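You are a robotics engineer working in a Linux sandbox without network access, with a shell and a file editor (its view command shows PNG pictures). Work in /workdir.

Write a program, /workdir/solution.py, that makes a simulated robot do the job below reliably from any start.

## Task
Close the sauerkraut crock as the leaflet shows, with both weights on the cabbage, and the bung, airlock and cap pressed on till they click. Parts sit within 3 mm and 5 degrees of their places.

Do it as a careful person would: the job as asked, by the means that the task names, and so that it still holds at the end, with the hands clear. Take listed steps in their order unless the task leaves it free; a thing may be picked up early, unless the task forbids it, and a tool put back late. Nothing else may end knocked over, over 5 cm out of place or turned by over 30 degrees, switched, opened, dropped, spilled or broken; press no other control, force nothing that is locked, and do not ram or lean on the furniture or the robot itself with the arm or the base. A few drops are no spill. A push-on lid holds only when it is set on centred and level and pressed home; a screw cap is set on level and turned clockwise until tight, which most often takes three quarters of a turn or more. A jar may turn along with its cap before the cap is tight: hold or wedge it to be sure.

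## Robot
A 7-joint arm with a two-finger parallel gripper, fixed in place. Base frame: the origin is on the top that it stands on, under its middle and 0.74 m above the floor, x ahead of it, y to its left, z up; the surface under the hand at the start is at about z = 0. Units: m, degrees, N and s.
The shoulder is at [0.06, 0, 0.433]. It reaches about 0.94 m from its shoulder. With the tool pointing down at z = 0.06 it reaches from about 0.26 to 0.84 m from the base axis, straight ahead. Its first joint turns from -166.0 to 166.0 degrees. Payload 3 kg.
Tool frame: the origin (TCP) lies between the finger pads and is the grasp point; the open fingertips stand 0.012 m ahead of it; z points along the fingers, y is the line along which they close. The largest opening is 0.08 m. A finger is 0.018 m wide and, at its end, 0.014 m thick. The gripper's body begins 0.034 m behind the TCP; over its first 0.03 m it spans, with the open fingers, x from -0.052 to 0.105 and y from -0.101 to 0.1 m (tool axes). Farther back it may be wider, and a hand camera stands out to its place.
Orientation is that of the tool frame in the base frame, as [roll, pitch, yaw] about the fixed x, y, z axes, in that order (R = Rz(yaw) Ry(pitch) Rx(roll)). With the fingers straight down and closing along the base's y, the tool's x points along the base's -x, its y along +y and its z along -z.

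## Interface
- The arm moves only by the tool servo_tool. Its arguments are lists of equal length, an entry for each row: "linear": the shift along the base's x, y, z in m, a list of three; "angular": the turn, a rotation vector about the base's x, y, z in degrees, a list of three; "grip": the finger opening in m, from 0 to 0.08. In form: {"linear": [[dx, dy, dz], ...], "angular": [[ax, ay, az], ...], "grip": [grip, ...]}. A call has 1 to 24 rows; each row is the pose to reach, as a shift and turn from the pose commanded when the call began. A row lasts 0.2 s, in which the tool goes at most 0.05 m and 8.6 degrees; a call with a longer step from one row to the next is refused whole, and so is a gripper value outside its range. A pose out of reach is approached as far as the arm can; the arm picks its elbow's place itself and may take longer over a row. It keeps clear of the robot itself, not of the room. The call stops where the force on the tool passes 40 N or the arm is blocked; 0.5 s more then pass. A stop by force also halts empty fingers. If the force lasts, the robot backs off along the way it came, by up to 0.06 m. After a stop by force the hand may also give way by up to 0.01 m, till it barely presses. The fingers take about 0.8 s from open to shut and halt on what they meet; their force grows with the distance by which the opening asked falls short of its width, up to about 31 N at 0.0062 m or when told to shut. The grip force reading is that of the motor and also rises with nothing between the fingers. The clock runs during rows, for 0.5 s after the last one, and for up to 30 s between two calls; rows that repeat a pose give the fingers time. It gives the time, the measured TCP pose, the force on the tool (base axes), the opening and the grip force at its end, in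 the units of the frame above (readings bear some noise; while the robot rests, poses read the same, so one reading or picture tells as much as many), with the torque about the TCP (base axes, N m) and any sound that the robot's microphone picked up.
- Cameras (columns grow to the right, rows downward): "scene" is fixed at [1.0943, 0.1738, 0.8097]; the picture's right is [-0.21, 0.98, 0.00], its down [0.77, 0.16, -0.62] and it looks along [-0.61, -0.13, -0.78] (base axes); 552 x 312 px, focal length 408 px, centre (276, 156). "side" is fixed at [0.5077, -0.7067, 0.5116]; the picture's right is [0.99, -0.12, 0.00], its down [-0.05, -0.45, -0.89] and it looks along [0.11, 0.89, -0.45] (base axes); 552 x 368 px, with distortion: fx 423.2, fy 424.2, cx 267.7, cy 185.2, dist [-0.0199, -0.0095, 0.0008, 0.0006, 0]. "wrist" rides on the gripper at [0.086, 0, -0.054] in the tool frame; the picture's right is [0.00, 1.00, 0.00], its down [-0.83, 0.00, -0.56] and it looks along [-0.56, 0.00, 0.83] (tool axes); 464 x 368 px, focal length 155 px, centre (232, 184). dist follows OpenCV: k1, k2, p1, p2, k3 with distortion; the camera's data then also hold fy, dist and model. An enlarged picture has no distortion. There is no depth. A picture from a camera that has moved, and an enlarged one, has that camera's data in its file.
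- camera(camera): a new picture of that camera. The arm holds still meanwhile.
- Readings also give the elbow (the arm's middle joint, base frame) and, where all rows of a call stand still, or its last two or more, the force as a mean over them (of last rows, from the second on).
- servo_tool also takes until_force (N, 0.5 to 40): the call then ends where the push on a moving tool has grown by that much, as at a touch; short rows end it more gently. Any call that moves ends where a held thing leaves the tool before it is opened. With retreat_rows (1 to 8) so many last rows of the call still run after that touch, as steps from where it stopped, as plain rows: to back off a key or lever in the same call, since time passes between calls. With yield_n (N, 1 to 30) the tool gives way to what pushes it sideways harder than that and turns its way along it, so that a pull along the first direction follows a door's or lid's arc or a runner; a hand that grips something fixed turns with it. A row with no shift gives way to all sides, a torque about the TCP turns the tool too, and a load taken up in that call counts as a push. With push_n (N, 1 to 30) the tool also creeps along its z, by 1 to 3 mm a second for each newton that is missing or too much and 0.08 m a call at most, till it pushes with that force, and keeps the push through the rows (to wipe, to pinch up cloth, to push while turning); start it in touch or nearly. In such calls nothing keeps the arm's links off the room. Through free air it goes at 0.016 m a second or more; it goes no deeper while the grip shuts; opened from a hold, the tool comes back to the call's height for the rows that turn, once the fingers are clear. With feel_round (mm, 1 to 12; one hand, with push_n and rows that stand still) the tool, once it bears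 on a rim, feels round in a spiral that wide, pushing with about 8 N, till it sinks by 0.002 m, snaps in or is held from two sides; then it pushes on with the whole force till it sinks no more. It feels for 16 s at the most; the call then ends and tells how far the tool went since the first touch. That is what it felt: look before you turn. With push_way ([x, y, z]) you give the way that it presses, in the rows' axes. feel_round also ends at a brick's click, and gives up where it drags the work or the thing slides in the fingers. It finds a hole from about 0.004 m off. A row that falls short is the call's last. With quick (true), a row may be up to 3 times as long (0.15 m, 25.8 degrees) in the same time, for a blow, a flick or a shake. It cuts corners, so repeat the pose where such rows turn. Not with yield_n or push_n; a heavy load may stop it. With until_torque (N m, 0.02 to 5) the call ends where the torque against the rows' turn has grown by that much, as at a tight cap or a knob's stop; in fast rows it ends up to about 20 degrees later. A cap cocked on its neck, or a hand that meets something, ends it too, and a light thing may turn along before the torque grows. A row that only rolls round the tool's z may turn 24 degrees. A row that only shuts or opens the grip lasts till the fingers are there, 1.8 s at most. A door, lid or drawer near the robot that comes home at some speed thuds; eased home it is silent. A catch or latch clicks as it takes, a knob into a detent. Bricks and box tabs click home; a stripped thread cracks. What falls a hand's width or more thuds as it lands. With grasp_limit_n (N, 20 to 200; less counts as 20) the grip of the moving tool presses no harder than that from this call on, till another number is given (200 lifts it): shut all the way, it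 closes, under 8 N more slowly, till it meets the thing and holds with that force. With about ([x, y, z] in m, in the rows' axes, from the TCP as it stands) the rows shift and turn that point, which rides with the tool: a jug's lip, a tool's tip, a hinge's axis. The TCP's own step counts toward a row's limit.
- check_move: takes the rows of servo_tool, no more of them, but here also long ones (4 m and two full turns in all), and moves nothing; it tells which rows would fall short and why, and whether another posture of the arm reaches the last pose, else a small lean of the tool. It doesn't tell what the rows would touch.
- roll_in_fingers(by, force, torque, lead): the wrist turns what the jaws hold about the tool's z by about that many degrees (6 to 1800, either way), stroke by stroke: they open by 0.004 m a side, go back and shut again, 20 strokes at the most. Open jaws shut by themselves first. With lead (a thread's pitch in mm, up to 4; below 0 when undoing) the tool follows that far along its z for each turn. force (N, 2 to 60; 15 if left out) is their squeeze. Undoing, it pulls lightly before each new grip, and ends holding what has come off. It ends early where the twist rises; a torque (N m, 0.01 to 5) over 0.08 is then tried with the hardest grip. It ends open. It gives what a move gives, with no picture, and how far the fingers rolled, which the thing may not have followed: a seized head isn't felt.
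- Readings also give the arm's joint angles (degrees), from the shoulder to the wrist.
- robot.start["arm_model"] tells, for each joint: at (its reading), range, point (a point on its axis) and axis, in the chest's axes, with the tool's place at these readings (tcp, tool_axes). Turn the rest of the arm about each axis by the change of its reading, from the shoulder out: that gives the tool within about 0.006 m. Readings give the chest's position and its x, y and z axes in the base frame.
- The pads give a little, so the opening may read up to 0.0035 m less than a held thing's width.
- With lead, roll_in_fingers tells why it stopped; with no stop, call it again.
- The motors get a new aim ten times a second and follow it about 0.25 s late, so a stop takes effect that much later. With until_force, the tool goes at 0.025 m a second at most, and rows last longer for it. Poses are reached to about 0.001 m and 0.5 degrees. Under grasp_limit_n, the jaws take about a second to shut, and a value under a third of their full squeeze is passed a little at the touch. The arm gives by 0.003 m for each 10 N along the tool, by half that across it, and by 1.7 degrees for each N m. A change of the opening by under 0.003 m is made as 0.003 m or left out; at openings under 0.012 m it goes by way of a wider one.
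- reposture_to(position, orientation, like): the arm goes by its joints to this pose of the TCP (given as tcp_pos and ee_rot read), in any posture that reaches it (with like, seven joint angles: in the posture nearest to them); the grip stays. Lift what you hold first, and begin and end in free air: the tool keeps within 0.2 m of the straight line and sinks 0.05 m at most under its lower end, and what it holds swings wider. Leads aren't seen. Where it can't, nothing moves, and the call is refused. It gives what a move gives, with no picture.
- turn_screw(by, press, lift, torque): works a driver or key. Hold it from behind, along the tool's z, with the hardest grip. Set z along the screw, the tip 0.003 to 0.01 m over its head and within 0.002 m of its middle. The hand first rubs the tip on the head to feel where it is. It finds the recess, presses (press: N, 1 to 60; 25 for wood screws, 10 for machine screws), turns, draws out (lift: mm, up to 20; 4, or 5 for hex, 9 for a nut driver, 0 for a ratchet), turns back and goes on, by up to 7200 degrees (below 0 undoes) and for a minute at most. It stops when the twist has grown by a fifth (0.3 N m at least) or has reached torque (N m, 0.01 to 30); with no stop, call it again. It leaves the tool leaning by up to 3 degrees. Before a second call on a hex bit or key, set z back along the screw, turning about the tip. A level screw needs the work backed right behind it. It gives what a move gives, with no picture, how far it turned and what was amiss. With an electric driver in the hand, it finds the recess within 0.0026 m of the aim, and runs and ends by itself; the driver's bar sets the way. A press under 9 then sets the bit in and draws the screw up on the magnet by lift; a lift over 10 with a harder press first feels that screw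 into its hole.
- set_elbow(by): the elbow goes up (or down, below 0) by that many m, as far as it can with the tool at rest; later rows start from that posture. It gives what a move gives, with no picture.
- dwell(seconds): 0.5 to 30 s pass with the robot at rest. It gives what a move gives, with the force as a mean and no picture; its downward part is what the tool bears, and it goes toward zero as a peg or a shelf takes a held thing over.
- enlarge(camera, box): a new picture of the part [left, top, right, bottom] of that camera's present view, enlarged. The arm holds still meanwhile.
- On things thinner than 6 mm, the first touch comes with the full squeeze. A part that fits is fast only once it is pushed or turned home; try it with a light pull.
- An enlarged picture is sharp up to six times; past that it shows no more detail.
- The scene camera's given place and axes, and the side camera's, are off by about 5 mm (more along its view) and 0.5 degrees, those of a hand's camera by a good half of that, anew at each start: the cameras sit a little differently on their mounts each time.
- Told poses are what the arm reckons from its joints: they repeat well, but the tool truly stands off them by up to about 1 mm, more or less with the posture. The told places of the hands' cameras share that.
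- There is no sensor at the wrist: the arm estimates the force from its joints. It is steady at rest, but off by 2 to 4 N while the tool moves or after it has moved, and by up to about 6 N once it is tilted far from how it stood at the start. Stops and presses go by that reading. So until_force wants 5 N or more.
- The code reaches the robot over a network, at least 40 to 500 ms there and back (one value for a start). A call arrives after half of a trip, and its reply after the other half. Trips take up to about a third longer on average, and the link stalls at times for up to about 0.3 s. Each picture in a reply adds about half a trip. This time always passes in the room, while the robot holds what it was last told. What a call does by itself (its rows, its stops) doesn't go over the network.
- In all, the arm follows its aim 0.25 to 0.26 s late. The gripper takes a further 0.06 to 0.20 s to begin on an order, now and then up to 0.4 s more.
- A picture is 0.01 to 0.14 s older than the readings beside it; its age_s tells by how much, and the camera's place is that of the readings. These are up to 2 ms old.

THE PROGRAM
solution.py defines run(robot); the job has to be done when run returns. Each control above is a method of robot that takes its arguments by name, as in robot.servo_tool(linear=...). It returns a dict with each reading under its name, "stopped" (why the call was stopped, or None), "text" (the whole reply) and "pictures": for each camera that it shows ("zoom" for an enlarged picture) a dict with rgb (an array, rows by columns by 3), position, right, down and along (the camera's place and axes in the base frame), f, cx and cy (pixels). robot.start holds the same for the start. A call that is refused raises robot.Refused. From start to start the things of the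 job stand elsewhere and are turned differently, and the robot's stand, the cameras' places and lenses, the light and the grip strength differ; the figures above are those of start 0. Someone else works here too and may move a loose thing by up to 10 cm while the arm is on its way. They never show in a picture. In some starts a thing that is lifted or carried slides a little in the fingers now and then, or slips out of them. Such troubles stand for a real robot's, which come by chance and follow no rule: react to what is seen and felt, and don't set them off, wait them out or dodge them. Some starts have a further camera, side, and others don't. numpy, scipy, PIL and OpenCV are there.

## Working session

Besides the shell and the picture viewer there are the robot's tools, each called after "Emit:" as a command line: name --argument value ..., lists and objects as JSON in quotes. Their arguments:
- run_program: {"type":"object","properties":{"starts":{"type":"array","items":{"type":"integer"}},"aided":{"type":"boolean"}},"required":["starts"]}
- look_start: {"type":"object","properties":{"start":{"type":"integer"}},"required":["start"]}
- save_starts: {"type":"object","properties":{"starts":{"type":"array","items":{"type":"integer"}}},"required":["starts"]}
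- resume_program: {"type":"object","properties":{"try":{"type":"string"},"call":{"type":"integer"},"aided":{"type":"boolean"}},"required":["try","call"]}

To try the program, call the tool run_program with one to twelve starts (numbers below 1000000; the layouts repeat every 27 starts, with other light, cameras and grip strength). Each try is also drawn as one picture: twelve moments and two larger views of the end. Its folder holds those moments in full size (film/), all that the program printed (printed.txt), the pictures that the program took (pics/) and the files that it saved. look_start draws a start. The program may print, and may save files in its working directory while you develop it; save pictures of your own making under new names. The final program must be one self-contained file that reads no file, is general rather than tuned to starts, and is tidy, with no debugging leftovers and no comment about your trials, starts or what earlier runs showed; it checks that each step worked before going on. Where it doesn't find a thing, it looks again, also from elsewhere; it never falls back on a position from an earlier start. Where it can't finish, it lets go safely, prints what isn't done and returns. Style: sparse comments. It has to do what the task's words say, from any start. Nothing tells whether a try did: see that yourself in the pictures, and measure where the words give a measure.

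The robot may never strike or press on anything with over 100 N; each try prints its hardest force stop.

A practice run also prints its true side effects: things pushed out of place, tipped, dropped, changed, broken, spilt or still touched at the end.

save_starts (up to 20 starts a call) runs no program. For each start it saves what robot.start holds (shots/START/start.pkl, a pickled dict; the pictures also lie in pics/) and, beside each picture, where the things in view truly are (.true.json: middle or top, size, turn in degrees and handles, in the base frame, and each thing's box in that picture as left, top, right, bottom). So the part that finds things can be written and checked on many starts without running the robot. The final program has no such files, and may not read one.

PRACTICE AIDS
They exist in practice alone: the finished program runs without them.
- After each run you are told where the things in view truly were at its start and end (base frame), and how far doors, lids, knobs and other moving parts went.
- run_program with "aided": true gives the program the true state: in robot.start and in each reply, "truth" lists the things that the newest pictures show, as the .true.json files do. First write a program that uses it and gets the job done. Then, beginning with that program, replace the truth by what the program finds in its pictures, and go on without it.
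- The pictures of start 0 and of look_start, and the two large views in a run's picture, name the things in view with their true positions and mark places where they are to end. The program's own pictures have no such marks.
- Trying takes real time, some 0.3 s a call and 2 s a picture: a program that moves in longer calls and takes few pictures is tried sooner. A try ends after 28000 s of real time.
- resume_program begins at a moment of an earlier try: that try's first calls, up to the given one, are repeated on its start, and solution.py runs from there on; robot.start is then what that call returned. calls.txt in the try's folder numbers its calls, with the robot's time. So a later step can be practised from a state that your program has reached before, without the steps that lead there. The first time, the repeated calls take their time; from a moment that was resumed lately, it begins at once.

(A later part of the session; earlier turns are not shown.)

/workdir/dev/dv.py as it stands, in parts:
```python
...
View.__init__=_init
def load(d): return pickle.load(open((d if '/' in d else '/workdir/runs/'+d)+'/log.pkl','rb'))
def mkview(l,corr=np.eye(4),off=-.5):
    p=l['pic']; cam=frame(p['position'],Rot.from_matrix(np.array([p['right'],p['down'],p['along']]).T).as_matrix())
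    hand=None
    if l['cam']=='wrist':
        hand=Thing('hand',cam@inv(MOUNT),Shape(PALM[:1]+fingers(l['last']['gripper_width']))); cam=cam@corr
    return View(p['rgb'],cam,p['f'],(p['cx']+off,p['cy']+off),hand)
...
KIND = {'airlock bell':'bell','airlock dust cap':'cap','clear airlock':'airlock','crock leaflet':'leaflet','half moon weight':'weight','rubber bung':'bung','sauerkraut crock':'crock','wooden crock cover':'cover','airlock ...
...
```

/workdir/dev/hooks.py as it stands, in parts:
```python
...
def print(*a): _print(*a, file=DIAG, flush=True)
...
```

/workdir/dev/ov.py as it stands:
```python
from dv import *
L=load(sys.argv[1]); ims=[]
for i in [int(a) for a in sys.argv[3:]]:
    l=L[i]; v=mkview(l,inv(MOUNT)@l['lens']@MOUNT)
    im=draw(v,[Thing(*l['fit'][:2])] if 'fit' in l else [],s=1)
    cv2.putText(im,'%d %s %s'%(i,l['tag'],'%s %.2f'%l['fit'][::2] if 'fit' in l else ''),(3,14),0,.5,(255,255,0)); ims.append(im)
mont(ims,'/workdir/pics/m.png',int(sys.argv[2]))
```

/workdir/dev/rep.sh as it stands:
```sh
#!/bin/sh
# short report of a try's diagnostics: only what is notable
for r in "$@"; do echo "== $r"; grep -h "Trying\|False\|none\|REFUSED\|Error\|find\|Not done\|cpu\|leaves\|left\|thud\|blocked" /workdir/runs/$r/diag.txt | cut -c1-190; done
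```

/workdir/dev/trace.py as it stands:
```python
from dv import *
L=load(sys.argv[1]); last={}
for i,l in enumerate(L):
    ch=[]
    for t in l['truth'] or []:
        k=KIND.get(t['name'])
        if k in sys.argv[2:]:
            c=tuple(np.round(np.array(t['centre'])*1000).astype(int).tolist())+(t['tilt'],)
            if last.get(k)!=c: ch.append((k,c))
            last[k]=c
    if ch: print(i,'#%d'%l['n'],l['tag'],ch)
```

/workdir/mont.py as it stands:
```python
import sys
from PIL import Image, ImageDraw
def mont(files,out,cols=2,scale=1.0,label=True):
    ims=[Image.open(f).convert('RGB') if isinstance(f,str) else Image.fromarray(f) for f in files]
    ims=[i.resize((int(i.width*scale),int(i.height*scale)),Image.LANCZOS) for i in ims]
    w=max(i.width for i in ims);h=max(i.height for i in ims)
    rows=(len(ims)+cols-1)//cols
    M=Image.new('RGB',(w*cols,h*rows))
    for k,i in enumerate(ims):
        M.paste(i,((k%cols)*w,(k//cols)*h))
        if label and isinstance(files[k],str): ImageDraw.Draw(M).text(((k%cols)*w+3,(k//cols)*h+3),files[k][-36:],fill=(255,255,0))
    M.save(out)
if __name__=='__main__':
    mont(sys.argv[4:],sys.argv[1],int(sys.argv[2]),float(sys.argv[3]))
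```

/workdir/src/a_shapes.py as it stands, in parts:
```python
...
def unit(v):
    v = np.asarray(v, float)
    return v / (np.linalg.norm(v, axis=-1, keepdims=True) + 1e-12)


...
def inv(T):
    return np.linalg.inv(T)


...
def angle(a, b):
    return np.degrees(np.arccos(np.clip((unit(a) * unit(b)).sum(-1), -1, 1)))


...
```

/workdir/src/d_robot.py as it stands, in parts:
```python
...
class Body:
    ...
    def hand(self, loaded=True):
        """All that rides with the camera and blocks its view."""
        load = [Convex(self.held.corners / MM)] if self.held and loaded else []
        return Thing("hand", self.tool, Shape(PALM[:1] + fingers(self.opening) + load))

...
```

Emit:
run_program --starts '[1,7,15,3,5,8]' --aided true

```text
start 1: the program ran to its end; ended at 678 s after 346 calls; force stops 0; side effects: none; picture: runs/013_start1/film.png
truly, at the start (base frame, m): sauerkraut crock middle [0.321, 0.458, 0.058], turned 97.0 degrees; half moon weight middle [0.426, 0.147, 0.021], turned 110.0 degrees; half moon weight middle [0.41, 0.296, 0.024], turned 90.0 degrees; wooden crock cover middle [0.262, 0.25, 0.025], turned 90.0 degrees; airlock bell middle [0.289, 0.621, 0.029], turned 85.0 degrees; rubber bung middle [0.355, 0.614, 0.022], turned 169.0 degrees; clear airlock middle [0.275, 0.688, 0.027], turned 6.0 degrees; airlock dust cap middle [0.43, 0.707, 0.012], turned 66.0 degrees; crock leaflet middle [0.037, 0.464, 0.133], turned 84.0 degrees; airlock board middle [0.348, 0.655, 0.014], turned 89.0 degrees; crock lid board middle [0.33, 0.25, 0.004], turned 90.0 degrees
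truly, at the end (base frame, m): sauerkraut crock middle [0.321, 0.458, 0.058], turned 97.0 degrees; half moon weight middle [0.325, 0.426, 0.088], turned -84.0 degrees; half moon weight middle [0.317, 0.49, 0.088], turned 97.0 degrees; wooden crock cover middle [0.319, 0.457, 0.125], turned 82.0 degrees; airlock bell middle [0.32, 0.456, 0.193], turned 93.0 degrees; rubber bung middle [0.319, 0.457, 0.137], turned 157.0 degrees; clear airlock middle [0.319, 0.457, 0.177], turned 107.0 degrees; airlock dust cap middle [0.319, 0.457, 0.219], turned -34.0 degrees

start 7: the program ran to its end; ended at 684 s after 393 calls; force stops 0; side effects: none; picture: runs/013_start7/film.png
truly, at the start (base frame, m): sauerkraut crock middle [0.239, 0.455, 0.058], turned 91.0 degrees; half moon weight middle [0.424, 0.182, 0.024], turned -56.0 degrees; half moon weight middle [0.36, 0.296, 0.024], turned 90.0 degrees; wooden crock cover middle [0.212, 0.25, 0.025], turned 90.0 degrees; airlock bell middle [0.325, 0.552, 0.011], turned -2.0 degrees; rubber bung middle [0.292, 0.696, 0.022], turned -153.0 degrees; clear airlock middle [0.143, 0.691, 0.019], turned -3.0 degrees; airlock dust cap middle [0.216, 0.593, 0.011], turned 66.0 degrees; crock lid board middle [0.28, 0.25, 0.004], turned 90.0 degrees; airlock board middle [0.3, 0.655, 0.014], turned 90.0 degrees; crock leaflet middle [0.014, 0.545, 0.133], turned 91.0 degrees
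truly, at the end (base frame, m): sauerkraut crock middle [0.239, 0.455, 0.058], turned 91.0 degrees; half moon weight middle [0.24, 0.423, 0.088], turned -89.0 degrees; half moon weight middle [0.239, 0.487, 0.088], turned 91.0 degrees; wooden crock cover middle [0.24, 0.454, 0.125], turned 31.0 degrees; airlock bell middle [0.242, 0.455, 0.193], turned -93.0 degrees; rubber bung middle [0.24, 0.454, 0.137], turned -151.0 degrees; clear airlock middle [0.24, 0.454, 0.177], turned -169.0 degrees; airlock dust cap middle [0.24, 0.454, 0.219], turned 82.0 degrees

start 15: the program ran to its end; ended at 1216 s after 512 calls; force stops 0; side effects: none; picture: runs/013_start15/film.png
truly, at the start (base frame, m): sauerkraut crock middle [0.298, 0.457, 0.058], turned 91.0 degrees; half moon weight middle [0.415, 0.192, 0.024], turned -76.0 degrees; half moon weight middle [0.36, 0.296, 0.024], turned 90.0 degrees; wooden crock cover middle [0.212, 0.25, 0.025], turned 90.0 degrees; airlock bell middle [0.301, 0.56, 0.011], turned -4.0 degrees; rubber bung middle [0.399, 0.59, 0.015], turned -122.0 degrees; clear airlock middle [0.295, 0.674, 0.027], turned -27.0 degrees; airlock dust cap middle [0.357, 0.688, 0.014], turned -25.0 degrees; crock lid board middle [0.28, 0.25, 0.004], turned 90.0 degrees
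truly, at the end (base frame, m): sauerkraut crock middle [0.298, 0.457, 0.058], turned 91.0 degrees; half moon weight middle [0.298, 0.426, 0.088], turned -89.0 degrees; half moon weight middle [0.298, 0.489, 0.088], turned 90.0 degrees; wooden crock cover middle [0.298, 0.457, 0.125], turned 28.0 degrees; airlock bell middle [0.3, 0.457, 0.193], turned -146.0 degrees; rubber bung middle [0.298, 0.457, 0.137], turned 59.0 degrees; clear airlock middle [0.298, 0.457, 0.177], turned 31.0 degrees; airlock dust cap middle [0.361, 0.687, 0.014], turned -26.0 degrees

start 3: the program ran to its end; ended at 830 s after 394 calls; force stops 0; side effects: none; picture: runs/013_start3/film.png
truly, at the start (base frame, m): sauerkraut crock middle [0.485, 0.073, 0.058], turned -34.0 degrees; half moon weight middle [0.363, -0.146, 0.024], turned -135.0 degrees; half moon weight middle [0.429, -0.08, 0.024], turned 45.0 degrees; wooden crock cover middle [0.291, -0.008, 0.025], turned 45.0 degrees; airlock bell middle [0.543, 0.277, 0.011], turned 35.0 degrees; rubber bung middle [0.643, 0.163, 0.022], turned 45.0 degrees; clear airlock middle [0.536, 0.149, 0.019], turned -129.0 degrees; airlock dust cap middle [0.679, 0.233, 0.014], turned 172.0 degrees; crock lid board middle [0.339, -0.057, 0.004], turned 45.0 degrees; crock leaflet middle [0.286, 0.289, 0.133], turned 49.0 degrees; airlock board middle [0.64, 0.216, 0.014], turned 45.0 degrees
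truly, at the end (base frame, m): sauerkraut crock middle [0.485, 0.073, 0.058], turned -34.0 degrees; half moon weight middle [0.511, 0.054, 0.088], turned -35.0 degrees; half moon weight middle [0.459, 0.091, 0.088], turned 146.0 degrees; wooden crock cover middle [0.484, 0.073, 0.125], turned -49.0 degrees; rubber bung middle [0.484, 0.073, 0.137], turned 38.0 degrees; clear airlock middle [0.484, 0.073, 0.177], turned -108.0 degrees; airlock dust cap middle [0.484, 0.073, 0.219], turned 169.0 degrees

start 5: the program ran to its end; ended at 598 s after 346 calls; force stops 0; side effects: none; picture: runs/013_start5/film.png
truly, at the start (base frame, m): sauerkraut crock middle [0.267, 0.472, 0.058], turned -172.0 degrees; half moon weight middle [0.429, 0.135, 0.02], turned -116.0 degrees; half moon weight middle [0.391, 0.305, 0.024], turned -178.0 degrees; wooden crock cover middle [0.262, 0.25, 0.025], turned 90.0 degrees; airlock bell middle [0.291, 0.61, 0.029], turned -105.0 degrees; rubber bung middle [0.366, 0.628, 0.022], turned -33.0 degrees; clear airlock middle [0.289, 0.716, 0.027], turned -81.0 degrees; airlock dust cap middle [0.434, 0.6, 0.011], turned -88.0 degrees; crock lid board middle [0.33, 0.25, 0.004], turned 90.0 degrees; crock leaflet middle [0.04, 0.46, 0.133], turned 90.0 degrees; airlock board middle [0.35, 0.655, 0.014], turned 90.0 degrees
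truly, at the end (base frame, m): sauerkraut crock middle [0.267, 0.472, 0.058], turned -172.0 degrees; half moon weight middle [0.299, 0.475, 0.088], turned 8.0 degrees; half moon weight middle [0.236, 0.468, 0.088], turned -171.0 degrees; wooden crock cover middle [0.266, 0.472, 0.125], turned 127.0 degrees; airlock bell middle [0.267, 0.471, 0.193], turned -67.0 degrees; rubber bung middle [0.266, 0.472, 0.137], turned -24.0 degrees; clear airlock middle [0.266, 0.472, 0.177], turned 72.0 degrees; airlock dust cap middle [0.266, 0.472, 0.219], turned -65.0 degrees

start 8: the program ran to its end; ended at 731 s after 355 calls; force stops 0; side effects: none; picture: runs/013_start8/film.png
truly, at the start (base frame, m): sauerkraut crock middle [0.367, 0.454, 0.058], turned 13.0 degrees; half moon weight middle [0.409, 0.133, 0.02], turned -155.0 degrees; half moon weight middle [0.41, 0.296, 0.024], turned 90.0 degrees; wooden crock cover middle [0.262, 0.25, 0.025], turned 90.0 degrees; airlock bell middle [0.31, 0.62, 0.029], turned 90.0 degrees; rubber bung middle [0.371, 0.6, 0.022], turned -88.0 degrees; clear airlock middle [0.294, 0.659, 0.027], turned 21.0 degrees; airlock dust cap middle [0.385, 0.72, 0.014], turned 166.0 degrees; crock leaflet middle [0.041, 0.471, 0.133], turned 93.0 degrees
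truly, at the end (base frame, m): sauerkraut crock middle [0.367, 0.455, 0.058], turned 13.0 degrees; half moon weight middle [0.335, 0.447, 0.088], turned -167.0 degrees; half moon weight middle [0.398, 0.461, 0.088], turned 13.0 degrees; wooden crock cover middle [0.366, 0.454, 0.125], turned 118.0 degrees; airlock bell middle [0.365, 0.452, 0.193], turned 75.0 degrees; rubber bung middle [0.366, 0.454, 0.137], turned -86.0 degrees; clear airlock middle [0.366, 0.454, 0.177], turned 12.0 degrees; airlock dust cap middle [0.366, 0.454, 0.219], turned 147.0 degrees
```

```bash
cd /workdir && sh dev/rep.sh 013_start1 013_start7 013_start15 013_start3 013_start5 013_start8 | cut -c1-150 | uniq -c | head -70; grep -h "calibrate_tilt" runs/013*/diag.txt
```

```text
      1 == 013_start1
      2      correct bung False [0. 0. 0.] m0.40
      1 cpu 165 s
      1 == 013_start7
      1 #30 p14 find ('airlock',)
      1   #37 p17 find: airlock c[142.8 690.8  19.4] az87 tilt90.0 m0.54 err[-0.2 -0.2  0.4] tilt90 [11s]
      2      correct bung False [0. 0. 0.] m0.39
      1   #263 p67 inspect: False bell c[324.7 549.4  21.2] az-0 tilt2.2 m0.70 err[-0.3 -2.6 10.2] tilt90 [2s]
      1 #263 p67 find ('bell', array([0.3, 0.5, 0. ]))
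      1   #272 p70 find: bell c[325.5 551.7  12.2] az-92 tilt92.0 m0.64 err[ 0.5 -0.3  1.2] tilt90 [4s]
      1   #272 p70 choose_grip: bell none (state 5) [4s]
      1   #272 p70 choose_grip: bell none (state 6) [5s]
      1 cpu 205 s
      1 == 013_start15
      1      #44 servo_tool z=81.9 F=[ 0.3 -0.6 -1.3] stopped in row 5: the held thing left the tool; the commanded pose is now the measured one []
      1 Trying again: stopped in row 5: the held thing left the tool; the commanded pose is now the measured one.
      1 #48 p18 find ('weight', array([0.4, 0.3, 0.1]))
      1   #55 p21 find: weight c[360.6 296.9  23.6] az89 tilt0.0 m0.79 err[ 0.6 -0.1 -0.4] tilt0 [10s]
      1      correct bung False [0. 0. 0.] m0.38
      1      correct bung False [0. 0. 0.] m0.37
      1   #293 p72 choose_grip: bell none (state 6) [3s]
      1   #293 p72 choose_grip: bell none (state 7) [3s]
      1 Trying again: the hand met something on its way to the bell.
      1   #311 p76 choose_grip: bell none (state 9) [3s]
      1   #311 p76 choose_grip: bell none (state 10) [3s]
      1   #311 p76 choose_grip: bell none (state 11) [3s]
      1   #327 p78 choose_grip: bell none (state 12) [3s]
      1   #327 p78 choose_grip: bell none (state 13) [3s]
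      1   #327 p78 choose_grip: bell none (state 14) [3s]
      1 Trying again: the bell cannot be grasped.
      1   #340 p81 choose_grip: bell none (state 15) [3s]
      1   #340 p81 choose_grip: bell none (state 16) [3s]
      1   #340 p81 choose_grip: bell none (state 17) [3s]
      1 Trying again: the bell cannot be grasped.
      1   #353 p84 choose_grip: bell none (state 18) [4s]
      1   #353 p84 choose_grip: bell none (state 19) [4s]
      1   #353 p84 choose_grip: bell none (state 20) [4s]
      1 Trying again: the bell cannot be grasped.
      1   #366 p87 choose_grip: bell none (state 21) [3s]
      1   #366 p87 choose_grip: bell none (state 22) [3s]
      1   #366 p87 choose_grip: bell none (state 23) [3s]
      1 Trying again: the bell cannot be grasped.
      1   #379 p90 choose_grip: bell none (state 24) [3s]
      1   #379 p90 choose_grip: bell none (state 25) [3s]
      1   #379 p90 choose_grip: bell none (state 26) [3s]
      1 Trying again: the bell cannot be grasped.
      1   #392 p93 choose_grip: bell none (state 27) [3s]
      1   #392 p93 choose_grip: bell none (state 28) [3s]
      1 Trying again: no clear way for the arm.
      1   #456 p107 choose_grip: bell none (state 31) [4s]
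      1   #456 p107 choose_grip: bell none (state 32) [4s]
      1   #456 p107 choose_grip: bell none (state 33) [4s]
      1 Trying again: the bell cannot be grasped.
      1   #465 p110 choose_grip: bell none (state 34) [4s]
      1   #465 p110 choose_grip: bell none (state 35) [4s]
      1   #465 p110 choose_grip: bell none (state 36) [4s]
      1 Trying again: the bell cannot be grasped.
      1   #474 p113 choose_grip: bell none (state 37) [4s]
      1   #474 p113 choose_grip: bell none (state 38) [4s]
      1   #474 p113 choose_grip: bell none (state 39) [4s]
      1 Trying again: the bell cannot be grasped.
      1   #483 p116 choose_grip: bell none (state 40) [4s]
      1   #483 p116 choose_grip: bell none (state 41) [4s]
      1   #483 p116 choose_grip: bell none (state 42) [4s]
      1 Trying again: the bell cannot be grasped.
      1   #492 p119 choose_grip: bell none (state 43) [4s]
      1   #492 p119 choose_grip: bell none (state 44) [4s]
      1   #492 p119 choose_grip: bell none (state 45) [4s]
      1 Trying again: the bell cannot be grasped.
      1   #501 p122 choose_grip: bell none (state 46) [4s]
  #18 p9 calibrate_tilt: [32.4  1.4  0. ] [1s]
  #18 p9 calibrate_tilt: [26.6 16.8  0. ] [1s]
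  #18 p9 calibrate_tilt: [-16.3   7.2   0. ] [1s]
  #18 p9 calibrate_tilt: [ 13.2 -16.2   0. ] [1s]
  #18 p9 calibrate_tilt: [-2.6 34.6  0. ] [1s]
  #18 p9 calibrate_tilt: [3.2 3.4 0. ] [1s]
```

```bash
cd /workdir && grep -h "sight:" runs/013_start{1,7,5,8}/diag.txt | cut -c1-110
```

```text
  #49 p19 sight: [-0.   0.2  0.2] m0.81 78 err[-0.6 -0.6 -0.2] tilt0 [1s]
  #85 p28 sight: [-0.4  0.1  0.1] m0.69 78 err[-0.6 -0.5 -0.2] tilt0 [1s]
  #122 p37 sight: [-0.2  0.1  0. ] m0.84 78 err[-0.8 -0.6 -0.4] tilt0 [1s]
  #157 p46 sight: [-0.2  0.1  0. ] m0.75 83 err[-0.5  0.4 -0.9] tilt0 [1s]
  #215 p57 sight: [-0.   0.8 -0. ] m0.85 85 err[0.2 0.8 0.8] tilt0 [1s]
  #275 p69 sight: [-0.3  0.   0. ] m0.73 78 err[-0.1  0.1  0.9] tilt0 [0s]
  #308 p77 sight: [0.  0.  0.1] m0.72 78 err[0.2 0.1 1. ] tilt0 [0s]
  #57 p22 sight: [-0.2 -0.4  0.1] m0.81 75 err[ 0.3 -0.6  0.2] tilt0 [1s]
  #89 p30 sight: [-0.4  0.1 -0.1] m0.66 75 err[ 0.2 -0.1  0.1] tilt0 [1s]
  #124 p38 sight: [ 0.4 -0.4  0.1] m0.78 75 err[ 0.6 -0.4  0.1] tilt0 [1s]
  #160 p47 sight: [0.3 0.2 0.4] m0.68 77 err[-0.1 -0.3 -0.8] tilt0 [0s]
  #218 p58 sight: [-0.2  0.6 -0. ] m0.72 78 err[-0.3  0.1  0.5] tilt0 [0s]
  #318 p79 sight: [0.3 0.6 0. ] m0.64 75 err[ 0.2 -0.4  1. ] tilt0 [0s]
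  #356 p88 sight: [ 0.3  0.4 -0.1] m0.79 75 err[ 0.2 -0.4  1.2] tilt0 [0s]
  #49 p19 sight: [0.2 0.1 0.2] m0.65 76 err[-0.5 -0.6 -0.3] tilt0 [1s]
  #84 p27 sight: [-0.1 -0.3  0.2] m0.81 76 err[-0.5 -0.5 -0.1] tilt0 [1s]
  #118 p35 sight: [-0.5  0.5  0.1] m0.70 76 err[-0.9  0.1 -0.2] tilt0 [1s]
  #153 p44 sight: [-0.2  0.4  0.2] m0.73 83 err[-0.4 -0.5 -0.9] tilt0 [0s]
  #210 p55 sight: [ 0.2 -0.1  0. ] m0.68 85 err[ 0.1 -0.6  0.8] tilt0 [1s]
  #274 p67 sight: [-0.1  0.   0. ] m0.72 78 err[-0.9 -0.4  0.6] tilt0 [0s]
  #309 p76 sight: [-0.2 -0.2 -0. ] m0.71 78 err[-1.3 -0.7  0.8] tilt0 [0s]
  #48 p19 sight: [ 0.1 -0.1  0.2] m0.76 73 err[ 0.2 -0.5 -0.1] tilt0 [1s]
  #81 p27 sight: [-0.  -0.  -0.1] m0.74 73 err[ 0.2 -0.3 -0.3] tilt0 [1s]
  #116 p35 sight: [ 0.1 -0.2  0. ] m0.91 73 err[ 0.3 -0.4 -0.2] tilt0 [1s]
  #151 p44 sight: [-0.1 -0.5  0.4] m0.73 81 err[-0.6 -1.1 -0.9] tilt0 [0s]
  #210 p55 sight: [-0.2  0.2  0. ] m0.69 83 err[-0.4 -0.6  0.9] tilt0 [0s]
  #267 p67 sight: [ 0. -0. -0.] m0.73 80 err[-0.4 -1.   0.8] tilt0 [1s]
  #317 p81 sight: [-0.3 -0.2 -0.1] m0.71 80 err[-0.5 -1.2  0.9] tilt0 [0s]
```

```bash
cd /workdir && grep -n "bell" runs/013_start15/diag.txt | grep -v "none\|cannot" | cut -c1-150 | head -30; awk '/#392 p93 choose_grip/,/#456/' runs/013_start15/diag.txt | grep -v "slide dev" | cut -c1-150 | head -30; echo; sh dev/rep.sh 013_start3 013_start5 013_start8 | cut -c1-150 | uniq -c; tail -42 runs/013_start3/diag.txt | grep "bell" | cut -c1-140; tail -2 runs/013_start15/diag.txt
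```

```text
16:    bell c[302.2 560.8  11.6] az85 tilt89.9 m0.79 err[1.2 0.8 0.6] tilt90 [50s]
125:  #293 p72 inspect: True bell c[302.9 557.4  12.8] az-94 tilt90.0 m0.70 err[0.9 0.4 1.8] tilt90 [3s]
129:  #293 p72 choose_grip: bell lean 27 roll -10 beta -115 s 2 off 7 open 29 room 1.1 (state 8) [3s]
131:Trying again: the hand met something on its way to the bell.
133:  #311 p76 inspect: True bell c[303.  557.7  12.5] az-94 tilt91.8 m0.74 err[1.  0.7 1.5] tilt90 [2s]
140:  #327 p78 inspect: True bell c[283.1 557.3  13.1] az-92 tilt90.0 m0.69 err[1.1 0.3 2.1] tilt90 [3s]
147:  #340 p81 inspect: True bell c[283.1 557.3  13.1] az-92 tilt90.0 m0.70 err[1.1 0.3 2.1] tilt90 [2s]
154:  #353 p84 inspect: True bell c[283.2 557.1  13.2] az-92 tilt90.0 m0.69 err[1.2 0.1 2.2] tilt90 [3s]
161:  #366 p87 inspect: True bell c[283.1 557.   13.1] az-92 tilt90.0 m0.67 err[1.1 0.  2.1] tilt90 [2s]
168:  #379 p90 inspect: True bell c[283.1 557.1  13.2] az-92 tilt90.0 m0.67 err[1.1 0.1 2.2] tilt90 [3s]
175:  #392 p93 inspect: True bell c[283.3 557.1  13.5] az-92 tilt90.0 m0.65 err[1.3 0.1 2.5] tilt90 [2s]
179:  #392 p93 choose_grip: bell lean 46 roll -10 beta 135 s 7 off 7 open 37 room 1.2 (state 29) [4s]
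192:  #426 p100 inspect: True bell c[371.5 248.4  19.9] az169 tilt90.0 m0.80 err[ 0.5 -0.6  0.9] tilt90 [3s]
194:  #426 p100 choose_grip: bell lean 5 roll 0 beta 85 s 37 off 5 open 37 room 4.0 (state 30) [2s]
206:  #456 p107 inspect: True bell c[302.5 457.3 194.6] az-179 tilt4.1 m0.51 err[2.5 0.3 1.6] tilt0 [2s]
214:  #465 p110 inspect: True bell c[300.9 457.2 194. ] az-179 tilt0.0 m0.52 err[0.9 0.2 1. ] tilt0 [2s]
222:  #474 p113 inspect: True bell c[301.  457.2 193.9] az-179 tilt0.0 m0.51 err[1.  0.2 0.9] tilt0 [2s]
230:  #483 p116 inspect: True bell c[300.8 457.1 194. ] az-179 tilt0.0 m0.56 err[0.8 0.1 1. ] tilt0 [2s]
238:  #492 p119 inspect: True bell c[300.9 457.2 193.9] az-179 tilt0.0 m0.55 err[0.9 0.2 0.9] tilt0 [2s]
246:  #501 p122 inspect: True bell c[301.1 457.2 193.8] az-179 tilt0.0 m0.56 err[1.1 0.2 0.8] tilt0 [3s]
254:  #510 p125 inspect: True bell c[301.1 457.2 194.1] az-179 tilt0.0 m0.54 err[1.1 0.2 1.1] tilt0 [3s]
261:Not done: the bell is not in its place; the cap is not in its place.
  #392 p93 choose_grip: bell none (state 27) [3s]
  #392 p93 choose_grip: bell none (state 28) [3s]
  #392 p93 choose_grip: bell lean 46 roll -10 beta 135 s 7 off 7 open 37 room 1.2 (state 29) [4s]
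  #403 p95 measure_held: o[-12.1   0.2   1.3] axis[47.2 -0.6 42.7] m0.67  err[ 1.2 -0.1  1.3] tilt90 [0s]
  #403 p95 pick: width 21.6 [1s]
Trying again: no clear way for the arm.
  #409 p96 follow_crock: crock c[298.8 456.8  58.5] az90 tilt0.1 m0.75 err[ 0.8 -0.2  0.5] tilt0 [1s]
  #412 p97 measure_held: o[-12.2   0.    1.8] axis[45.7 -0.1 44.3] m0.77  err[0.1 0.3 1.1] tilt94 [0s]
  #414 p98 measure_held: o[-12.1  -0.    1.6] axis[44.9  0.1 45.1] m0.77  err[-0.1 -0.3  1.2] tilt92 [0s]
     #418 servo_tool z=29.9 F=[-3.4 -1.6  1.3] stopped in row 7: the force on the tool changed by as much as was asked; the commanded pose now lies on
  #420 p98 lower: let go at [0.1 0.1 0. ] from seat [0s]
  #426 p100 inspect: True bell c[371.5 248.4  19.9] az169 tilt90.0 m0.80 err[ 0.5 -0.6  0.9] tilt90 [3s]
  #426 p100 misfit: [ 220.5 -174.6   90.     0. ] [0s]
  #426 p100 choose_grip: bell lean 5 roll 0 beta 85 s 37 off 5 open 37 room 4.0 (state 30) [2s]
  #435 p102 measure_held: o[-36.4   0.1   7.9] axis[85.1 -0.2 -4.9] m0.78  err[ 0.5 -0.5  1.4] tilt90 [0s]
  #435 p102 pick: width 22.4 [0s]
  #439 p102 vantage: [11.6  3.2  0. ] [0s]
  #441 p103 sight: [ 0.9 -0.1 -0. ] m0.64 73 err[ 1.6 -0.6  1.5] tilt0 [1s]
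  #442 p104 measure_held: o[-36.3   0.1   7.9] axis[85.  -0.3 -5. ] m0.73  err[1.7 0.1 0.8] tilt0 [0s]
  #444 p105 measure_held: o[-36.2   0.1   8. ] axis[84.9 -0.3 -5.1] m0.69  err[ 1.8 -0.   0.9] tilt0 [0s]
  #451 p105 lower: let go at [-0.2 -0.   0. ] from seat [0s]
  #456 p107 inspect: True bell c[302.5 457.3 194.6] az-179 tilt4.1 m0.51 err[2.5 0.3 1.6] tilt0 [2s]

      1 == 013_start3
      1   #202 p53 choose_grip: airlock none (state 4) [14s]
      1   #202 p53 choose_grip: airlock none (state 5) [14s]
      1   #217 p55 choose_grip: airlock none (state 6) [14s]
      2      correct bung False [0. 0. 0.] m0.39
      1 cpu 244 s
      1 == 013_start5
      1      correct bung False [0. 0. 0.] m0.35
      1      correct bung False [0. 0. 0.] m0.34
      1 cpu 163 s
      1 == 013_start8
      1      correct bung False [0. 0. 0.] m0.41
      1      correct bung False [0. 0. 0.] m0.40
      1   #280 p70 choose_grip: bell none (state 6) [4s]
      1   #280 p70 choose_grip: bell none (state 7) [4s]
      1   #280 p70 choose_grip: bell none (state 8) [4s]
      1 Trying again: the bell cannot be grasped.
      1   #289 p73 choose_grip: bell none (state 9) [4s]
      1   #289 p73 choose_grip: bell none (state 10) [4s]
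      1   #289 p73 choose_grip: bell none (state 11) [4s]
      1 Trying again: the bell cannot be grasped.
      1 cpu 192 s
  #307 p73 inspect: True bell c[542.6 275.7  11.8] az125 tilt90.0 m0.80 err[-0.4 -1.3  0.8] tilt90 [2s]
  #307 p73 choose_grip: bell lean 5 roll 0 beta 85 s 37 off 5 open 37 room 4.2 (state 9) [2s]
  #339 p80 inspect: True bell c[483.2  72.9 193.9] az176 tilt0.0 m0.47 err[-0.8 -1.1  0.9] tilt0 [3s]
Not done: the bell is not in its place; the cap is not in its place.
cpu 556 s
```

```bash
cd /workdir/dev && export OMP_NUM_THREADS=1 && python3 ov.py 013_start15 3 71 72 73 75 76 93; python3 trace.py 013_start15 bell "small board" cap | tail -12
```

```text
7 #15 calibrate_tilt [('small board', (293, 651, 14, 0))]
61 #241 measure_held [('bell', (302, 557, 11, 90)), ('cap', (360, 686, 14, 0)), ('small board', (296, 649, 14, 0))]
76 #322 inspect [('bell', (282, 557, 11, 90)), ('small board', (296, 650, 14, 0))]
94 #403 measure_held [('bell', (258, 557, 59, 90)), ('cap', (361, 687, 14, 0))]
95 #409 follow_crock [('bell', (232, 342, 345, 130))]
96 #412 measure_held [('bell', (371, 250, 46, 94))]
97 #414 measure_held [('bell', (372, 250, 47, 92))]
98 #423 inspect [('bell', (371, 249, 19, 90))]
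101 #435 measure_held [('bell', (370, 249, 74, 90))]
102 #441 sight [('bell', (308, 459, 271, 0))]
104 #444 measure_held [('bell', (298, 457, 271, 0))]
105 #454 inspect [('bell', (300, 457, 193, 0))]
```

View /workdir/pics/m.png

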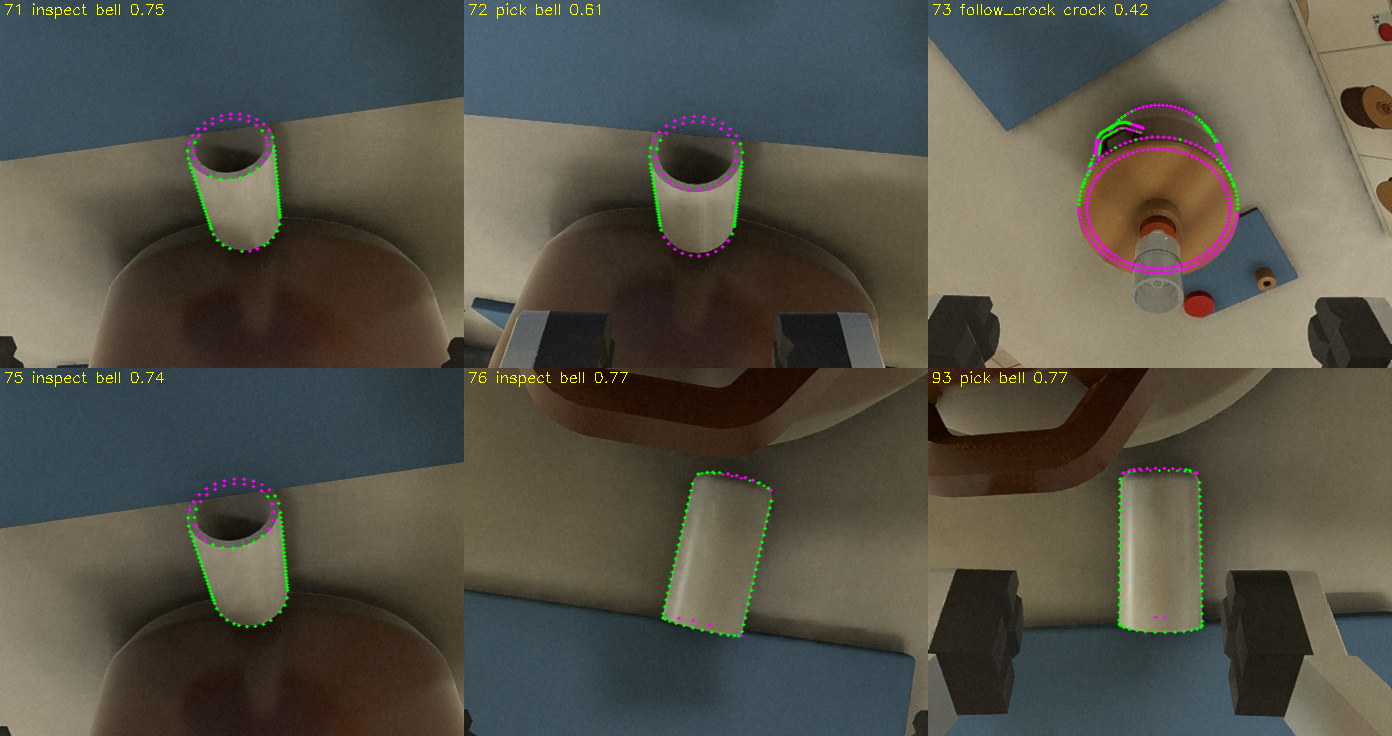

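```bash
cd /workdir/dev && export OMP_NUM_THREADS=1 && cat > bell.py <<'E'
from dv import *
import re
for r in sys.argv[1:]:
    try: L=load(r)
    except Exception: continue
    held=[i for i,l in enumerate(L) if l['tag']=='measure_held' and 'fit' in l and l['fit'][0]=='bell' and l['fit'][1][2,3]>.2]
    if not held: continue
    i=held[-1]; l=L[i]; v=mkview(l); tool=v.hand.pose; h=inv(tool)@l['fit'][1]
    after=[m for m in L[i+1:] if m['tag']=='inspect' and 'fit' in m and m['fit'][0]=='bell' and m['fit'][1][2,3]>.15]
    if not after: continue
    T={KIND.get(t['name']):np.array(t['centre'])*1000 for m in L[i+1:i+4] for t in m['truth'] or []}
    ahead=unit(np.cross(tool[:3,1],Z)); ahead*=np.sign(ahead@(tool[:3,2]+.1*tool[:3,0])); side=np.cross(Z,ahead)
    d=T['bell']-T['airlock']
    txt=open('/workdir/runs/'+r+'/diag.txt').read(); k=txt.index(' p%d measure_held'%(i+1)); seg=txt[k:]
    dev=re.findall(r'slide dev (\[.*?\])',seg[:seg.index('lower:')])[-1]; lg=re.search(r'let go at (\[.*?\])',seg)[1]; mis=re.search(r'misfit: (\[.*?\])',seg)[1]
    o=inv(h)[:3,3]*1000
    print(r,'beta %.0f s %.0f off %.1f'%(angle(tool[:3,2],-Z),o[2],np.hypot(*o[:2])),'true ahead %.1f side %.1f'%(d@ahead,d@side),'world',d[:2],'letgo',lg,'misfit',mis, 'z', [m['last']['tcp_pos'][2] for m in L[i:i+1]])
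E
python3 bell.py $(ls ../runs | grep "^01[0-3]")
```

```text
Traceback (most recent call last):
  File "/workdir/dev/bell.py", line 15, in <module>
    dev=re.findall(r'slide dev (\[.*?\])',seg[:seg.index('lower:')])[-1]; lg=re.search(r'let go at (\[.*?\])',seg)[1]; mis=re.search(r'misfit: (\[.*?\])',seg)[1]
        ~~~~~~~~~~~~~~~~~~~~~~~~~~~~~~~~~~~~~~~~~~~~~~~~~~~~~~~~~~~~^^^^
IndexError: list index out of range
```

```bash
cd /workdir/dev && export OMP_NUM_THREADS=1 && sed -i "s/dev=re.findall(r'slide dev (\\\\\[.\*?\\\\\])',seg\[:seg.index('lower:')\])\[-1\]; //" bell.py && python3 bell.py $(ls ../runs | grep "^01[0-3]") | sed 's/ z \[.*//'; python3 - <<'E'
from dv import *
L=load('013_start8'); ids=[i for i,l in enumerate(L) if l['tag']=='inspect' and 'fit' in l and l['fit'][0]=='bell' and l['fit'][1][2,3]>.15][:2]
ims=[cv2.resize(L[i]['pic']['rgb'],None,fx=1.4,fy=1.4) for i in ids]
mont(ims,'/workdir/pics/m.png',2)
E
```

```text
010_start0 beta 70 s 39 off 5.0 true ahead 0.0 side 0.0 world [0. 0.] letgo [ 0.3 -0.2  0. ] misfit [ 0.3 -0.8  0.   0. ]
010_start2 beta 21 s 37 off 0.1 true ahead -0.1 side 2.2 world [ 2. -1.] letgo [-0.   0.4  0. ] misfit [ 1.9 -0.3  0.   0. ]
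010_start6 beta 1 s 36 off 0.2 true ahead 0.0 side 0.0 world [0. 0.] letgo [ 0.3 -0.   0. ] misfit [0.2 0.  0.  0. ]
012_start10 beta 3 s 41 off 1.9 true ahead -0.8 side -0.5 world [1. 0.] letgo [0.  0.3 0. ] misfit [ 0.9 -0.2  0.3  0. ]
012_start11 beta 97 s 31 off 5.5 true ahead -1.0 side 0.3 world [0. 1.] letgo [-0.1  0.7  0. ] misfit [ 0.5 -0.7  0.   0. ]
012_start4 beta 2 s 37 off 0.4 true ahead -0.2 side -1.4 world [1. 1.] letgo [0.2 0.5 0. ] misfit [0.7 1.  3.2 0. ]
013_start1 beta 2 s 41 off 2.1 true ahead -0.8 side -0.6 world [1. 0.] letgo [ 0.7 -0.3  0. ] misfit [0.7 1.5 3.4 0. ]
013_start15 beta 85 s 37 off 4.7 true ahead -1.9 side 0.5 world [2. 0.] letgo [-0.2 -0.   0. ] misfit [3.7 0.2 4.1 0. ]
013_start3 beta 85 s 37 off 6.0 true ahead 1.1 side -0.9 world [-1.  1.] letgo [-0.1  0.4  0. ] misfit [0.8 0.2 0.  0. ]
013_start5 beta 5 s 41 off 0.1 true ahead -0.9 side -0.4 world [1. 0.] letgo [0.7 0.4 0. ] misfit [ 0.9 -0.3  0.   0. ]
013_start7 beta 87 s 37 off 4.6 true ahead -1.0 side 1.7 world [2. 0.] letgo [-0.  -0.4  0. ] misfit [1.3 0.3 0.  0. ]
013_start8 beta 4 s 41 off 1.5 true ahead 2.1 side 0.8 world [-1. -2.] letgo [-0.4 -1.1  0. ] misfit [0.9 1.4 5.6 0. ]
```

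View /workdir/pics/m.png

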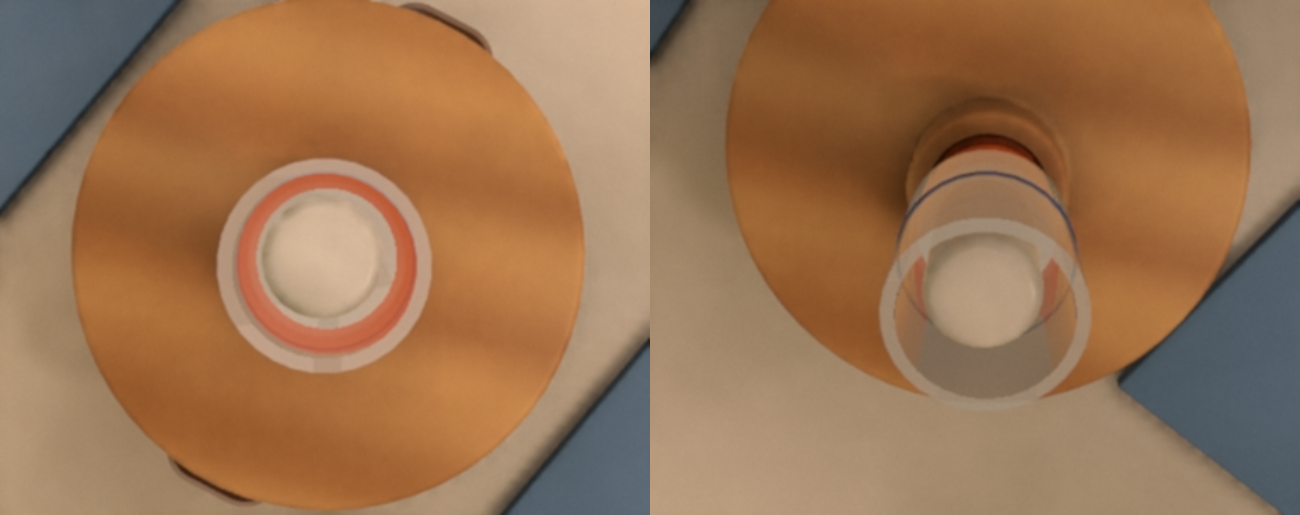

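```bash
cd /workdir/dev && cat why.py; sed -n '/#202 p53 inspect/,/#307/p' ../runs/013_start3/diag.txt | grep -v "slide dev\|vantage\|misfit\|correct" | cut -c1-150 | head -24; sed -n '/#124 p38 sight/,/misfit/p' ../runs/013_start7/diag.txt | cut -c1-130;  sed -n '/#122 p37 sight/,/misfit/p' ../runs/013_start1/diag.txt | cut -c1-130; python3 trace.py 013_start1 cover | tail -4
```

```text
from plantest import *
def topview(j,part):
    im=np.full((420,420,3),255,np.uint8); c=part.centre
    for t in j.things:
        P=cv2.convexHull(np.round(((t.corners-c)[:,:2]*(1,-1))*800+210).astype(np.int32)); cv2.polylines(im,[P],True,(255,0,0) if t is part else (0,0,0),1,cv2.LINE_AA)
        cv2.putText(im,t.kind[:5],tuple(P[0,0]),0,.35,(0,100,0))
    cv2.circle(im,tuple(np.round((part.top-c)[:2]*(1,-1)*800+210).astype(int)),3,(255,0,0),-1)
    cv2.line(im,(210,210),tuple(np.round((j.arm.foot-c)[:2]*(1,-1)*800+210).astype(int)),(0,0,255))
    return im
ims=[]
for a in sys.argv[1:]:
    s,k=a.split(':'); j=job(int(s))
    for kk in ORDER:
        part=[t for t in j.known(kk) if t not in j.stack][0]
        if kk==k: break
        part.pose=j.seats(kk)[0]; j.stack.append(part)
    tools,cost=grips(part); w=HOLDS[k][0]*MM
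    room=np.concatenate([hand_room(tools[i:i+300],w+.006,j.things) for i in range(0,len(tools),300)])
    ok=np.flatnonzero(room>MM); print(a,'r %.3f'%np.linalg.norm(part.centre-j.arm.foot),'grips',len(tools),'room',len(ok),'best %.1f'%(room.max()*1000),end=' ')
    if len(ok):
        q,st=j.arm.postures(tools[ok],j.things); q2,st2=j.arm.postures(tools[ok],[]); print('ik',np.isfinite(st).sum(),'ik free',np.isfinite(st2).sum(),'max lean with room %.0f'%angle(tools[ok,:3,2],-Z).max(),end=' ')
        for i in np.argsort(st)[:min(4,np.isfinite(st).sum())]:
            t=tools[ok[i]]; held=part.at(inv(t)@part.pose); loc=inv(held.pose)
            print('\n   lean %.0f beta %.0f'%(angle(t[:3,2],-Z),np.degrees(np.arctan2(loc[2,0],-loc[2,2]))),'in %.1f out %.1f'%(1000*j.way_out(t,q[i],w+.006,j.things)[0],1000*j.way_out(t,q[i],w,j.besides(part),held)[0]),'place',j.choose_place(held,j.seats(k),SEATS[k][2]*MM,part)[0],end='')
    print(); ims.append(topview(j,part))
mont(ims,'/workdir/pics/m.png',4)
  #202 p53 inspect: True airlock c[535.3 148.2  18.8] az141 tilt90.0 m0.66 err[-0.7 -0.8 -0.2] tilt90 [2s]
  #202 p53 choose_grip: airlock none (state 4) [14s]
  #202 p53 choose_grip: airlock none (state 5) [14s]
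  #210 p53 push: [ 55.1 -14.8   0. ] [0s]
  #217 p55 inspect: True airlock c[577.8 131.3  18.4] az154 tilt90.0 m0.69 err[-0.2 -0.7  0.4] tilt90 [3s]
  #217 p55 choose_grip: airlock none (state 6) [14s]
  #217 p55 choose_grip: airlock lean 50 roll 0 beta 140 s 36 off 5 open 52 room 1.4 (state 7) [7s]
  #228 p57 measure_held: o[-26.3  -0.1 -24.3] axis[40.  0. 50.] m0.73  err[-1.1 -0.4 -0.5] tilt90 [1s]
  #228 p57 pick: width 36.4 [1s]
  #232 p58 measure_held: o[-25.2  -0.1 -25.2] axis[37.4 -0.  52.6] m0.80  err[-0.3 -0.3  0.2] tilt93 [0s]
  #234 p59 measure_held: o[-25.3  -0.1 -25.1] axis[37.4 -0.  52.6] m0.81  err[-0.9 -0.8  0.8] tilt90 [0s]
     #238 servo_tool z=31.8 F=[-1.8 -1.4  0.9] stopped in row 6: the force on the tool changed by as much as was asked; the commanded pose now lies on
  #240 p59 lower: let go at [ 0.5 -0.6  0. ] from seat [0s]
  #247 p61 inspect: True airlock c[ 378.  -143.8   26.6] az155 tilt90.0 m0.76 err[-1.  -0.8  0.6] tilt90 [3s]
  #247 p61 choose_grip: airlock lean 15 roll 0 beta 75 s 59 off 0 open 52 room 5.6 (state 8) [2s]
  #256 p63 measure_held: o[-56.9  -0.5  14.3] axis[ 75.4   0.3 -14.6] m0.68  err[-1.2 -0.6  0.8] tilt90 [0s]
  #256 p63 pick: width 36.8 [1s]
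  #264 p64 sight: [ 0.2  0.6 -0. ] m0.72 79 err[-0.8  0.3  0.3] tilt0 [1s]
  #265 p65 measure_held: o[-56.9  -0.2  14.2] axis[ 75.5   0.1 -14.5] m0.72  err[-0.4 -0.4  0.2] tilt0 [0s]
  #267 p66 measure_held: o[-56.9  -0.2  14.1] axis[ 75.6   0.1 -14.4] m0.73  err[0.1 0.  0.4] tilt0 [0s]
     #271 servo_tool z=193.5 F=[-0.3 -2.   3.9] stopped in row 21: the force on the tool changed by as much as was asked; the commanded pose now lies 
  #273 p66 lower: let go at [0.3 0.3 0. ] from seat [0s]
  #278 p68 inspect: True airlock c[483.7  72.8 178.5] az-124 tilt0.1 m0.78 err[-0.3 -0.2 -0.5] tilt0 [2s]
     #293 servo_tool z=232.7 F=[-4.1  0.4 17.5]  ['heard: snap']
  #124 p38 sight: [ 0.4 -0.4  0.1] m0.78 75 err[ 0.6 -0.4  0.1] tilt0 [1s]
  #125 p39 measure_held: o[ 0.5  0.  32.2] axis[ -0.    0.2 -89.8] m0.80  err[-0.  -1.   0.5] tilt1 [1s]
  #127 p40 measure_held: o[ 0.3 -0.  32.2] axis[ -0.1   0.2 -89.8] m0.78  err[ 0.2 -0.   0.5] tilt0 [1s]
     slide dev [-0.7  0.8  0.7] rot [-0.  0. -0.] F [0.2 0.  0.2]
     slide dev [-0.1 -0.4 -0.6] rot [-0.  0. -0.] F [-1.4 -0.4 -1. ]
     slide dev [0.  0.4 0.1] rot [-0.  0. -0.] F [-1.6 -1.2 -0.9]
     slide dev [ 0.  -0.   2.1] rot [-0.  0. -0.] F [-1.9 -0.6  4. ]
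  #133 p40 lower: let go at [ 0. -0.  0.] from seat [0s]
  #139 p42 inspect: True cover c[239.6 454.5 123.8] az-59 tilt0.1 m0.77 err[-0.4 -0.5 -1.2] tilt0 [8s]
     correct crock True [-0.2 -0.2  0.3] m0.60
  #139 p42 misfit: [ 0.2 -1.7  0.1  0. ] [1s]
  #122 p37 sight: [-0.2  0.1  0. ] m0.84 78 err[-0.8 -0.6 -0.4] tilt0 [1s]
  #123 p38 measure_held: o[ 0.  -0.2 32.3] axis[ -0.5   0.  -89.5] m0.84  err[ 0.1 -0.4  0.4] tilt0 [1s]
  #125 p39 measure_held: o[-0.  -0.1 32.3] axis[ -0.5   0.  -89.5] m0.84  err[-0.4 -0.5  0.4] tilt0 [1s]
     slide dev [0.8 0.4 0.1] rot [ 0.1 -0.  -0.2] F [ 1.2 -0.3 -0.5]
     slide dev [-0.6 -0.7  0.6] rot [ 0.1 -0.  -0.2] F [-1.1  0.9  0.2]
     slide dev [-0.3  0.3 -0.7] rot [ 0.  -0.1  0.4] F [-1.2 -0.1 -0.7]
     #129 servo_tool z=140.3 F=[-1.  -0.7  4.1] stopped in row 12: the force on the tool changed by as much as was asked; the comm
     slide dev [-0.1  0.1  2.4] rot [-0.   0.  -0.2] F [-1.  -0.7  4.1]
  #131 p39 lower: let go at [-0.1  0.1  0. ] from seat [0s]
  #136 p41 inspect: True cover c[319.7 457.2 124. ] az-9 tilt0.1 m0.83 err[-0.3  0.2 -1. ] tilt0 [8s]
     correct crock True [-0.1  0.1  0.5] m0.71
  #136 p41 misfit: [ 0.4 -1.2  0.1  0. ] [1s]
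36 #122 sight [('cover', (342, 466, 160, 0))]
38 #125 measure_held [('cover', (321, 458, 159, 0))]
39 #134 inspect [('cover', (320, 457, 125, 0))]
47 #167 inspect [('cover', (319, 457, 125, 0))]
```

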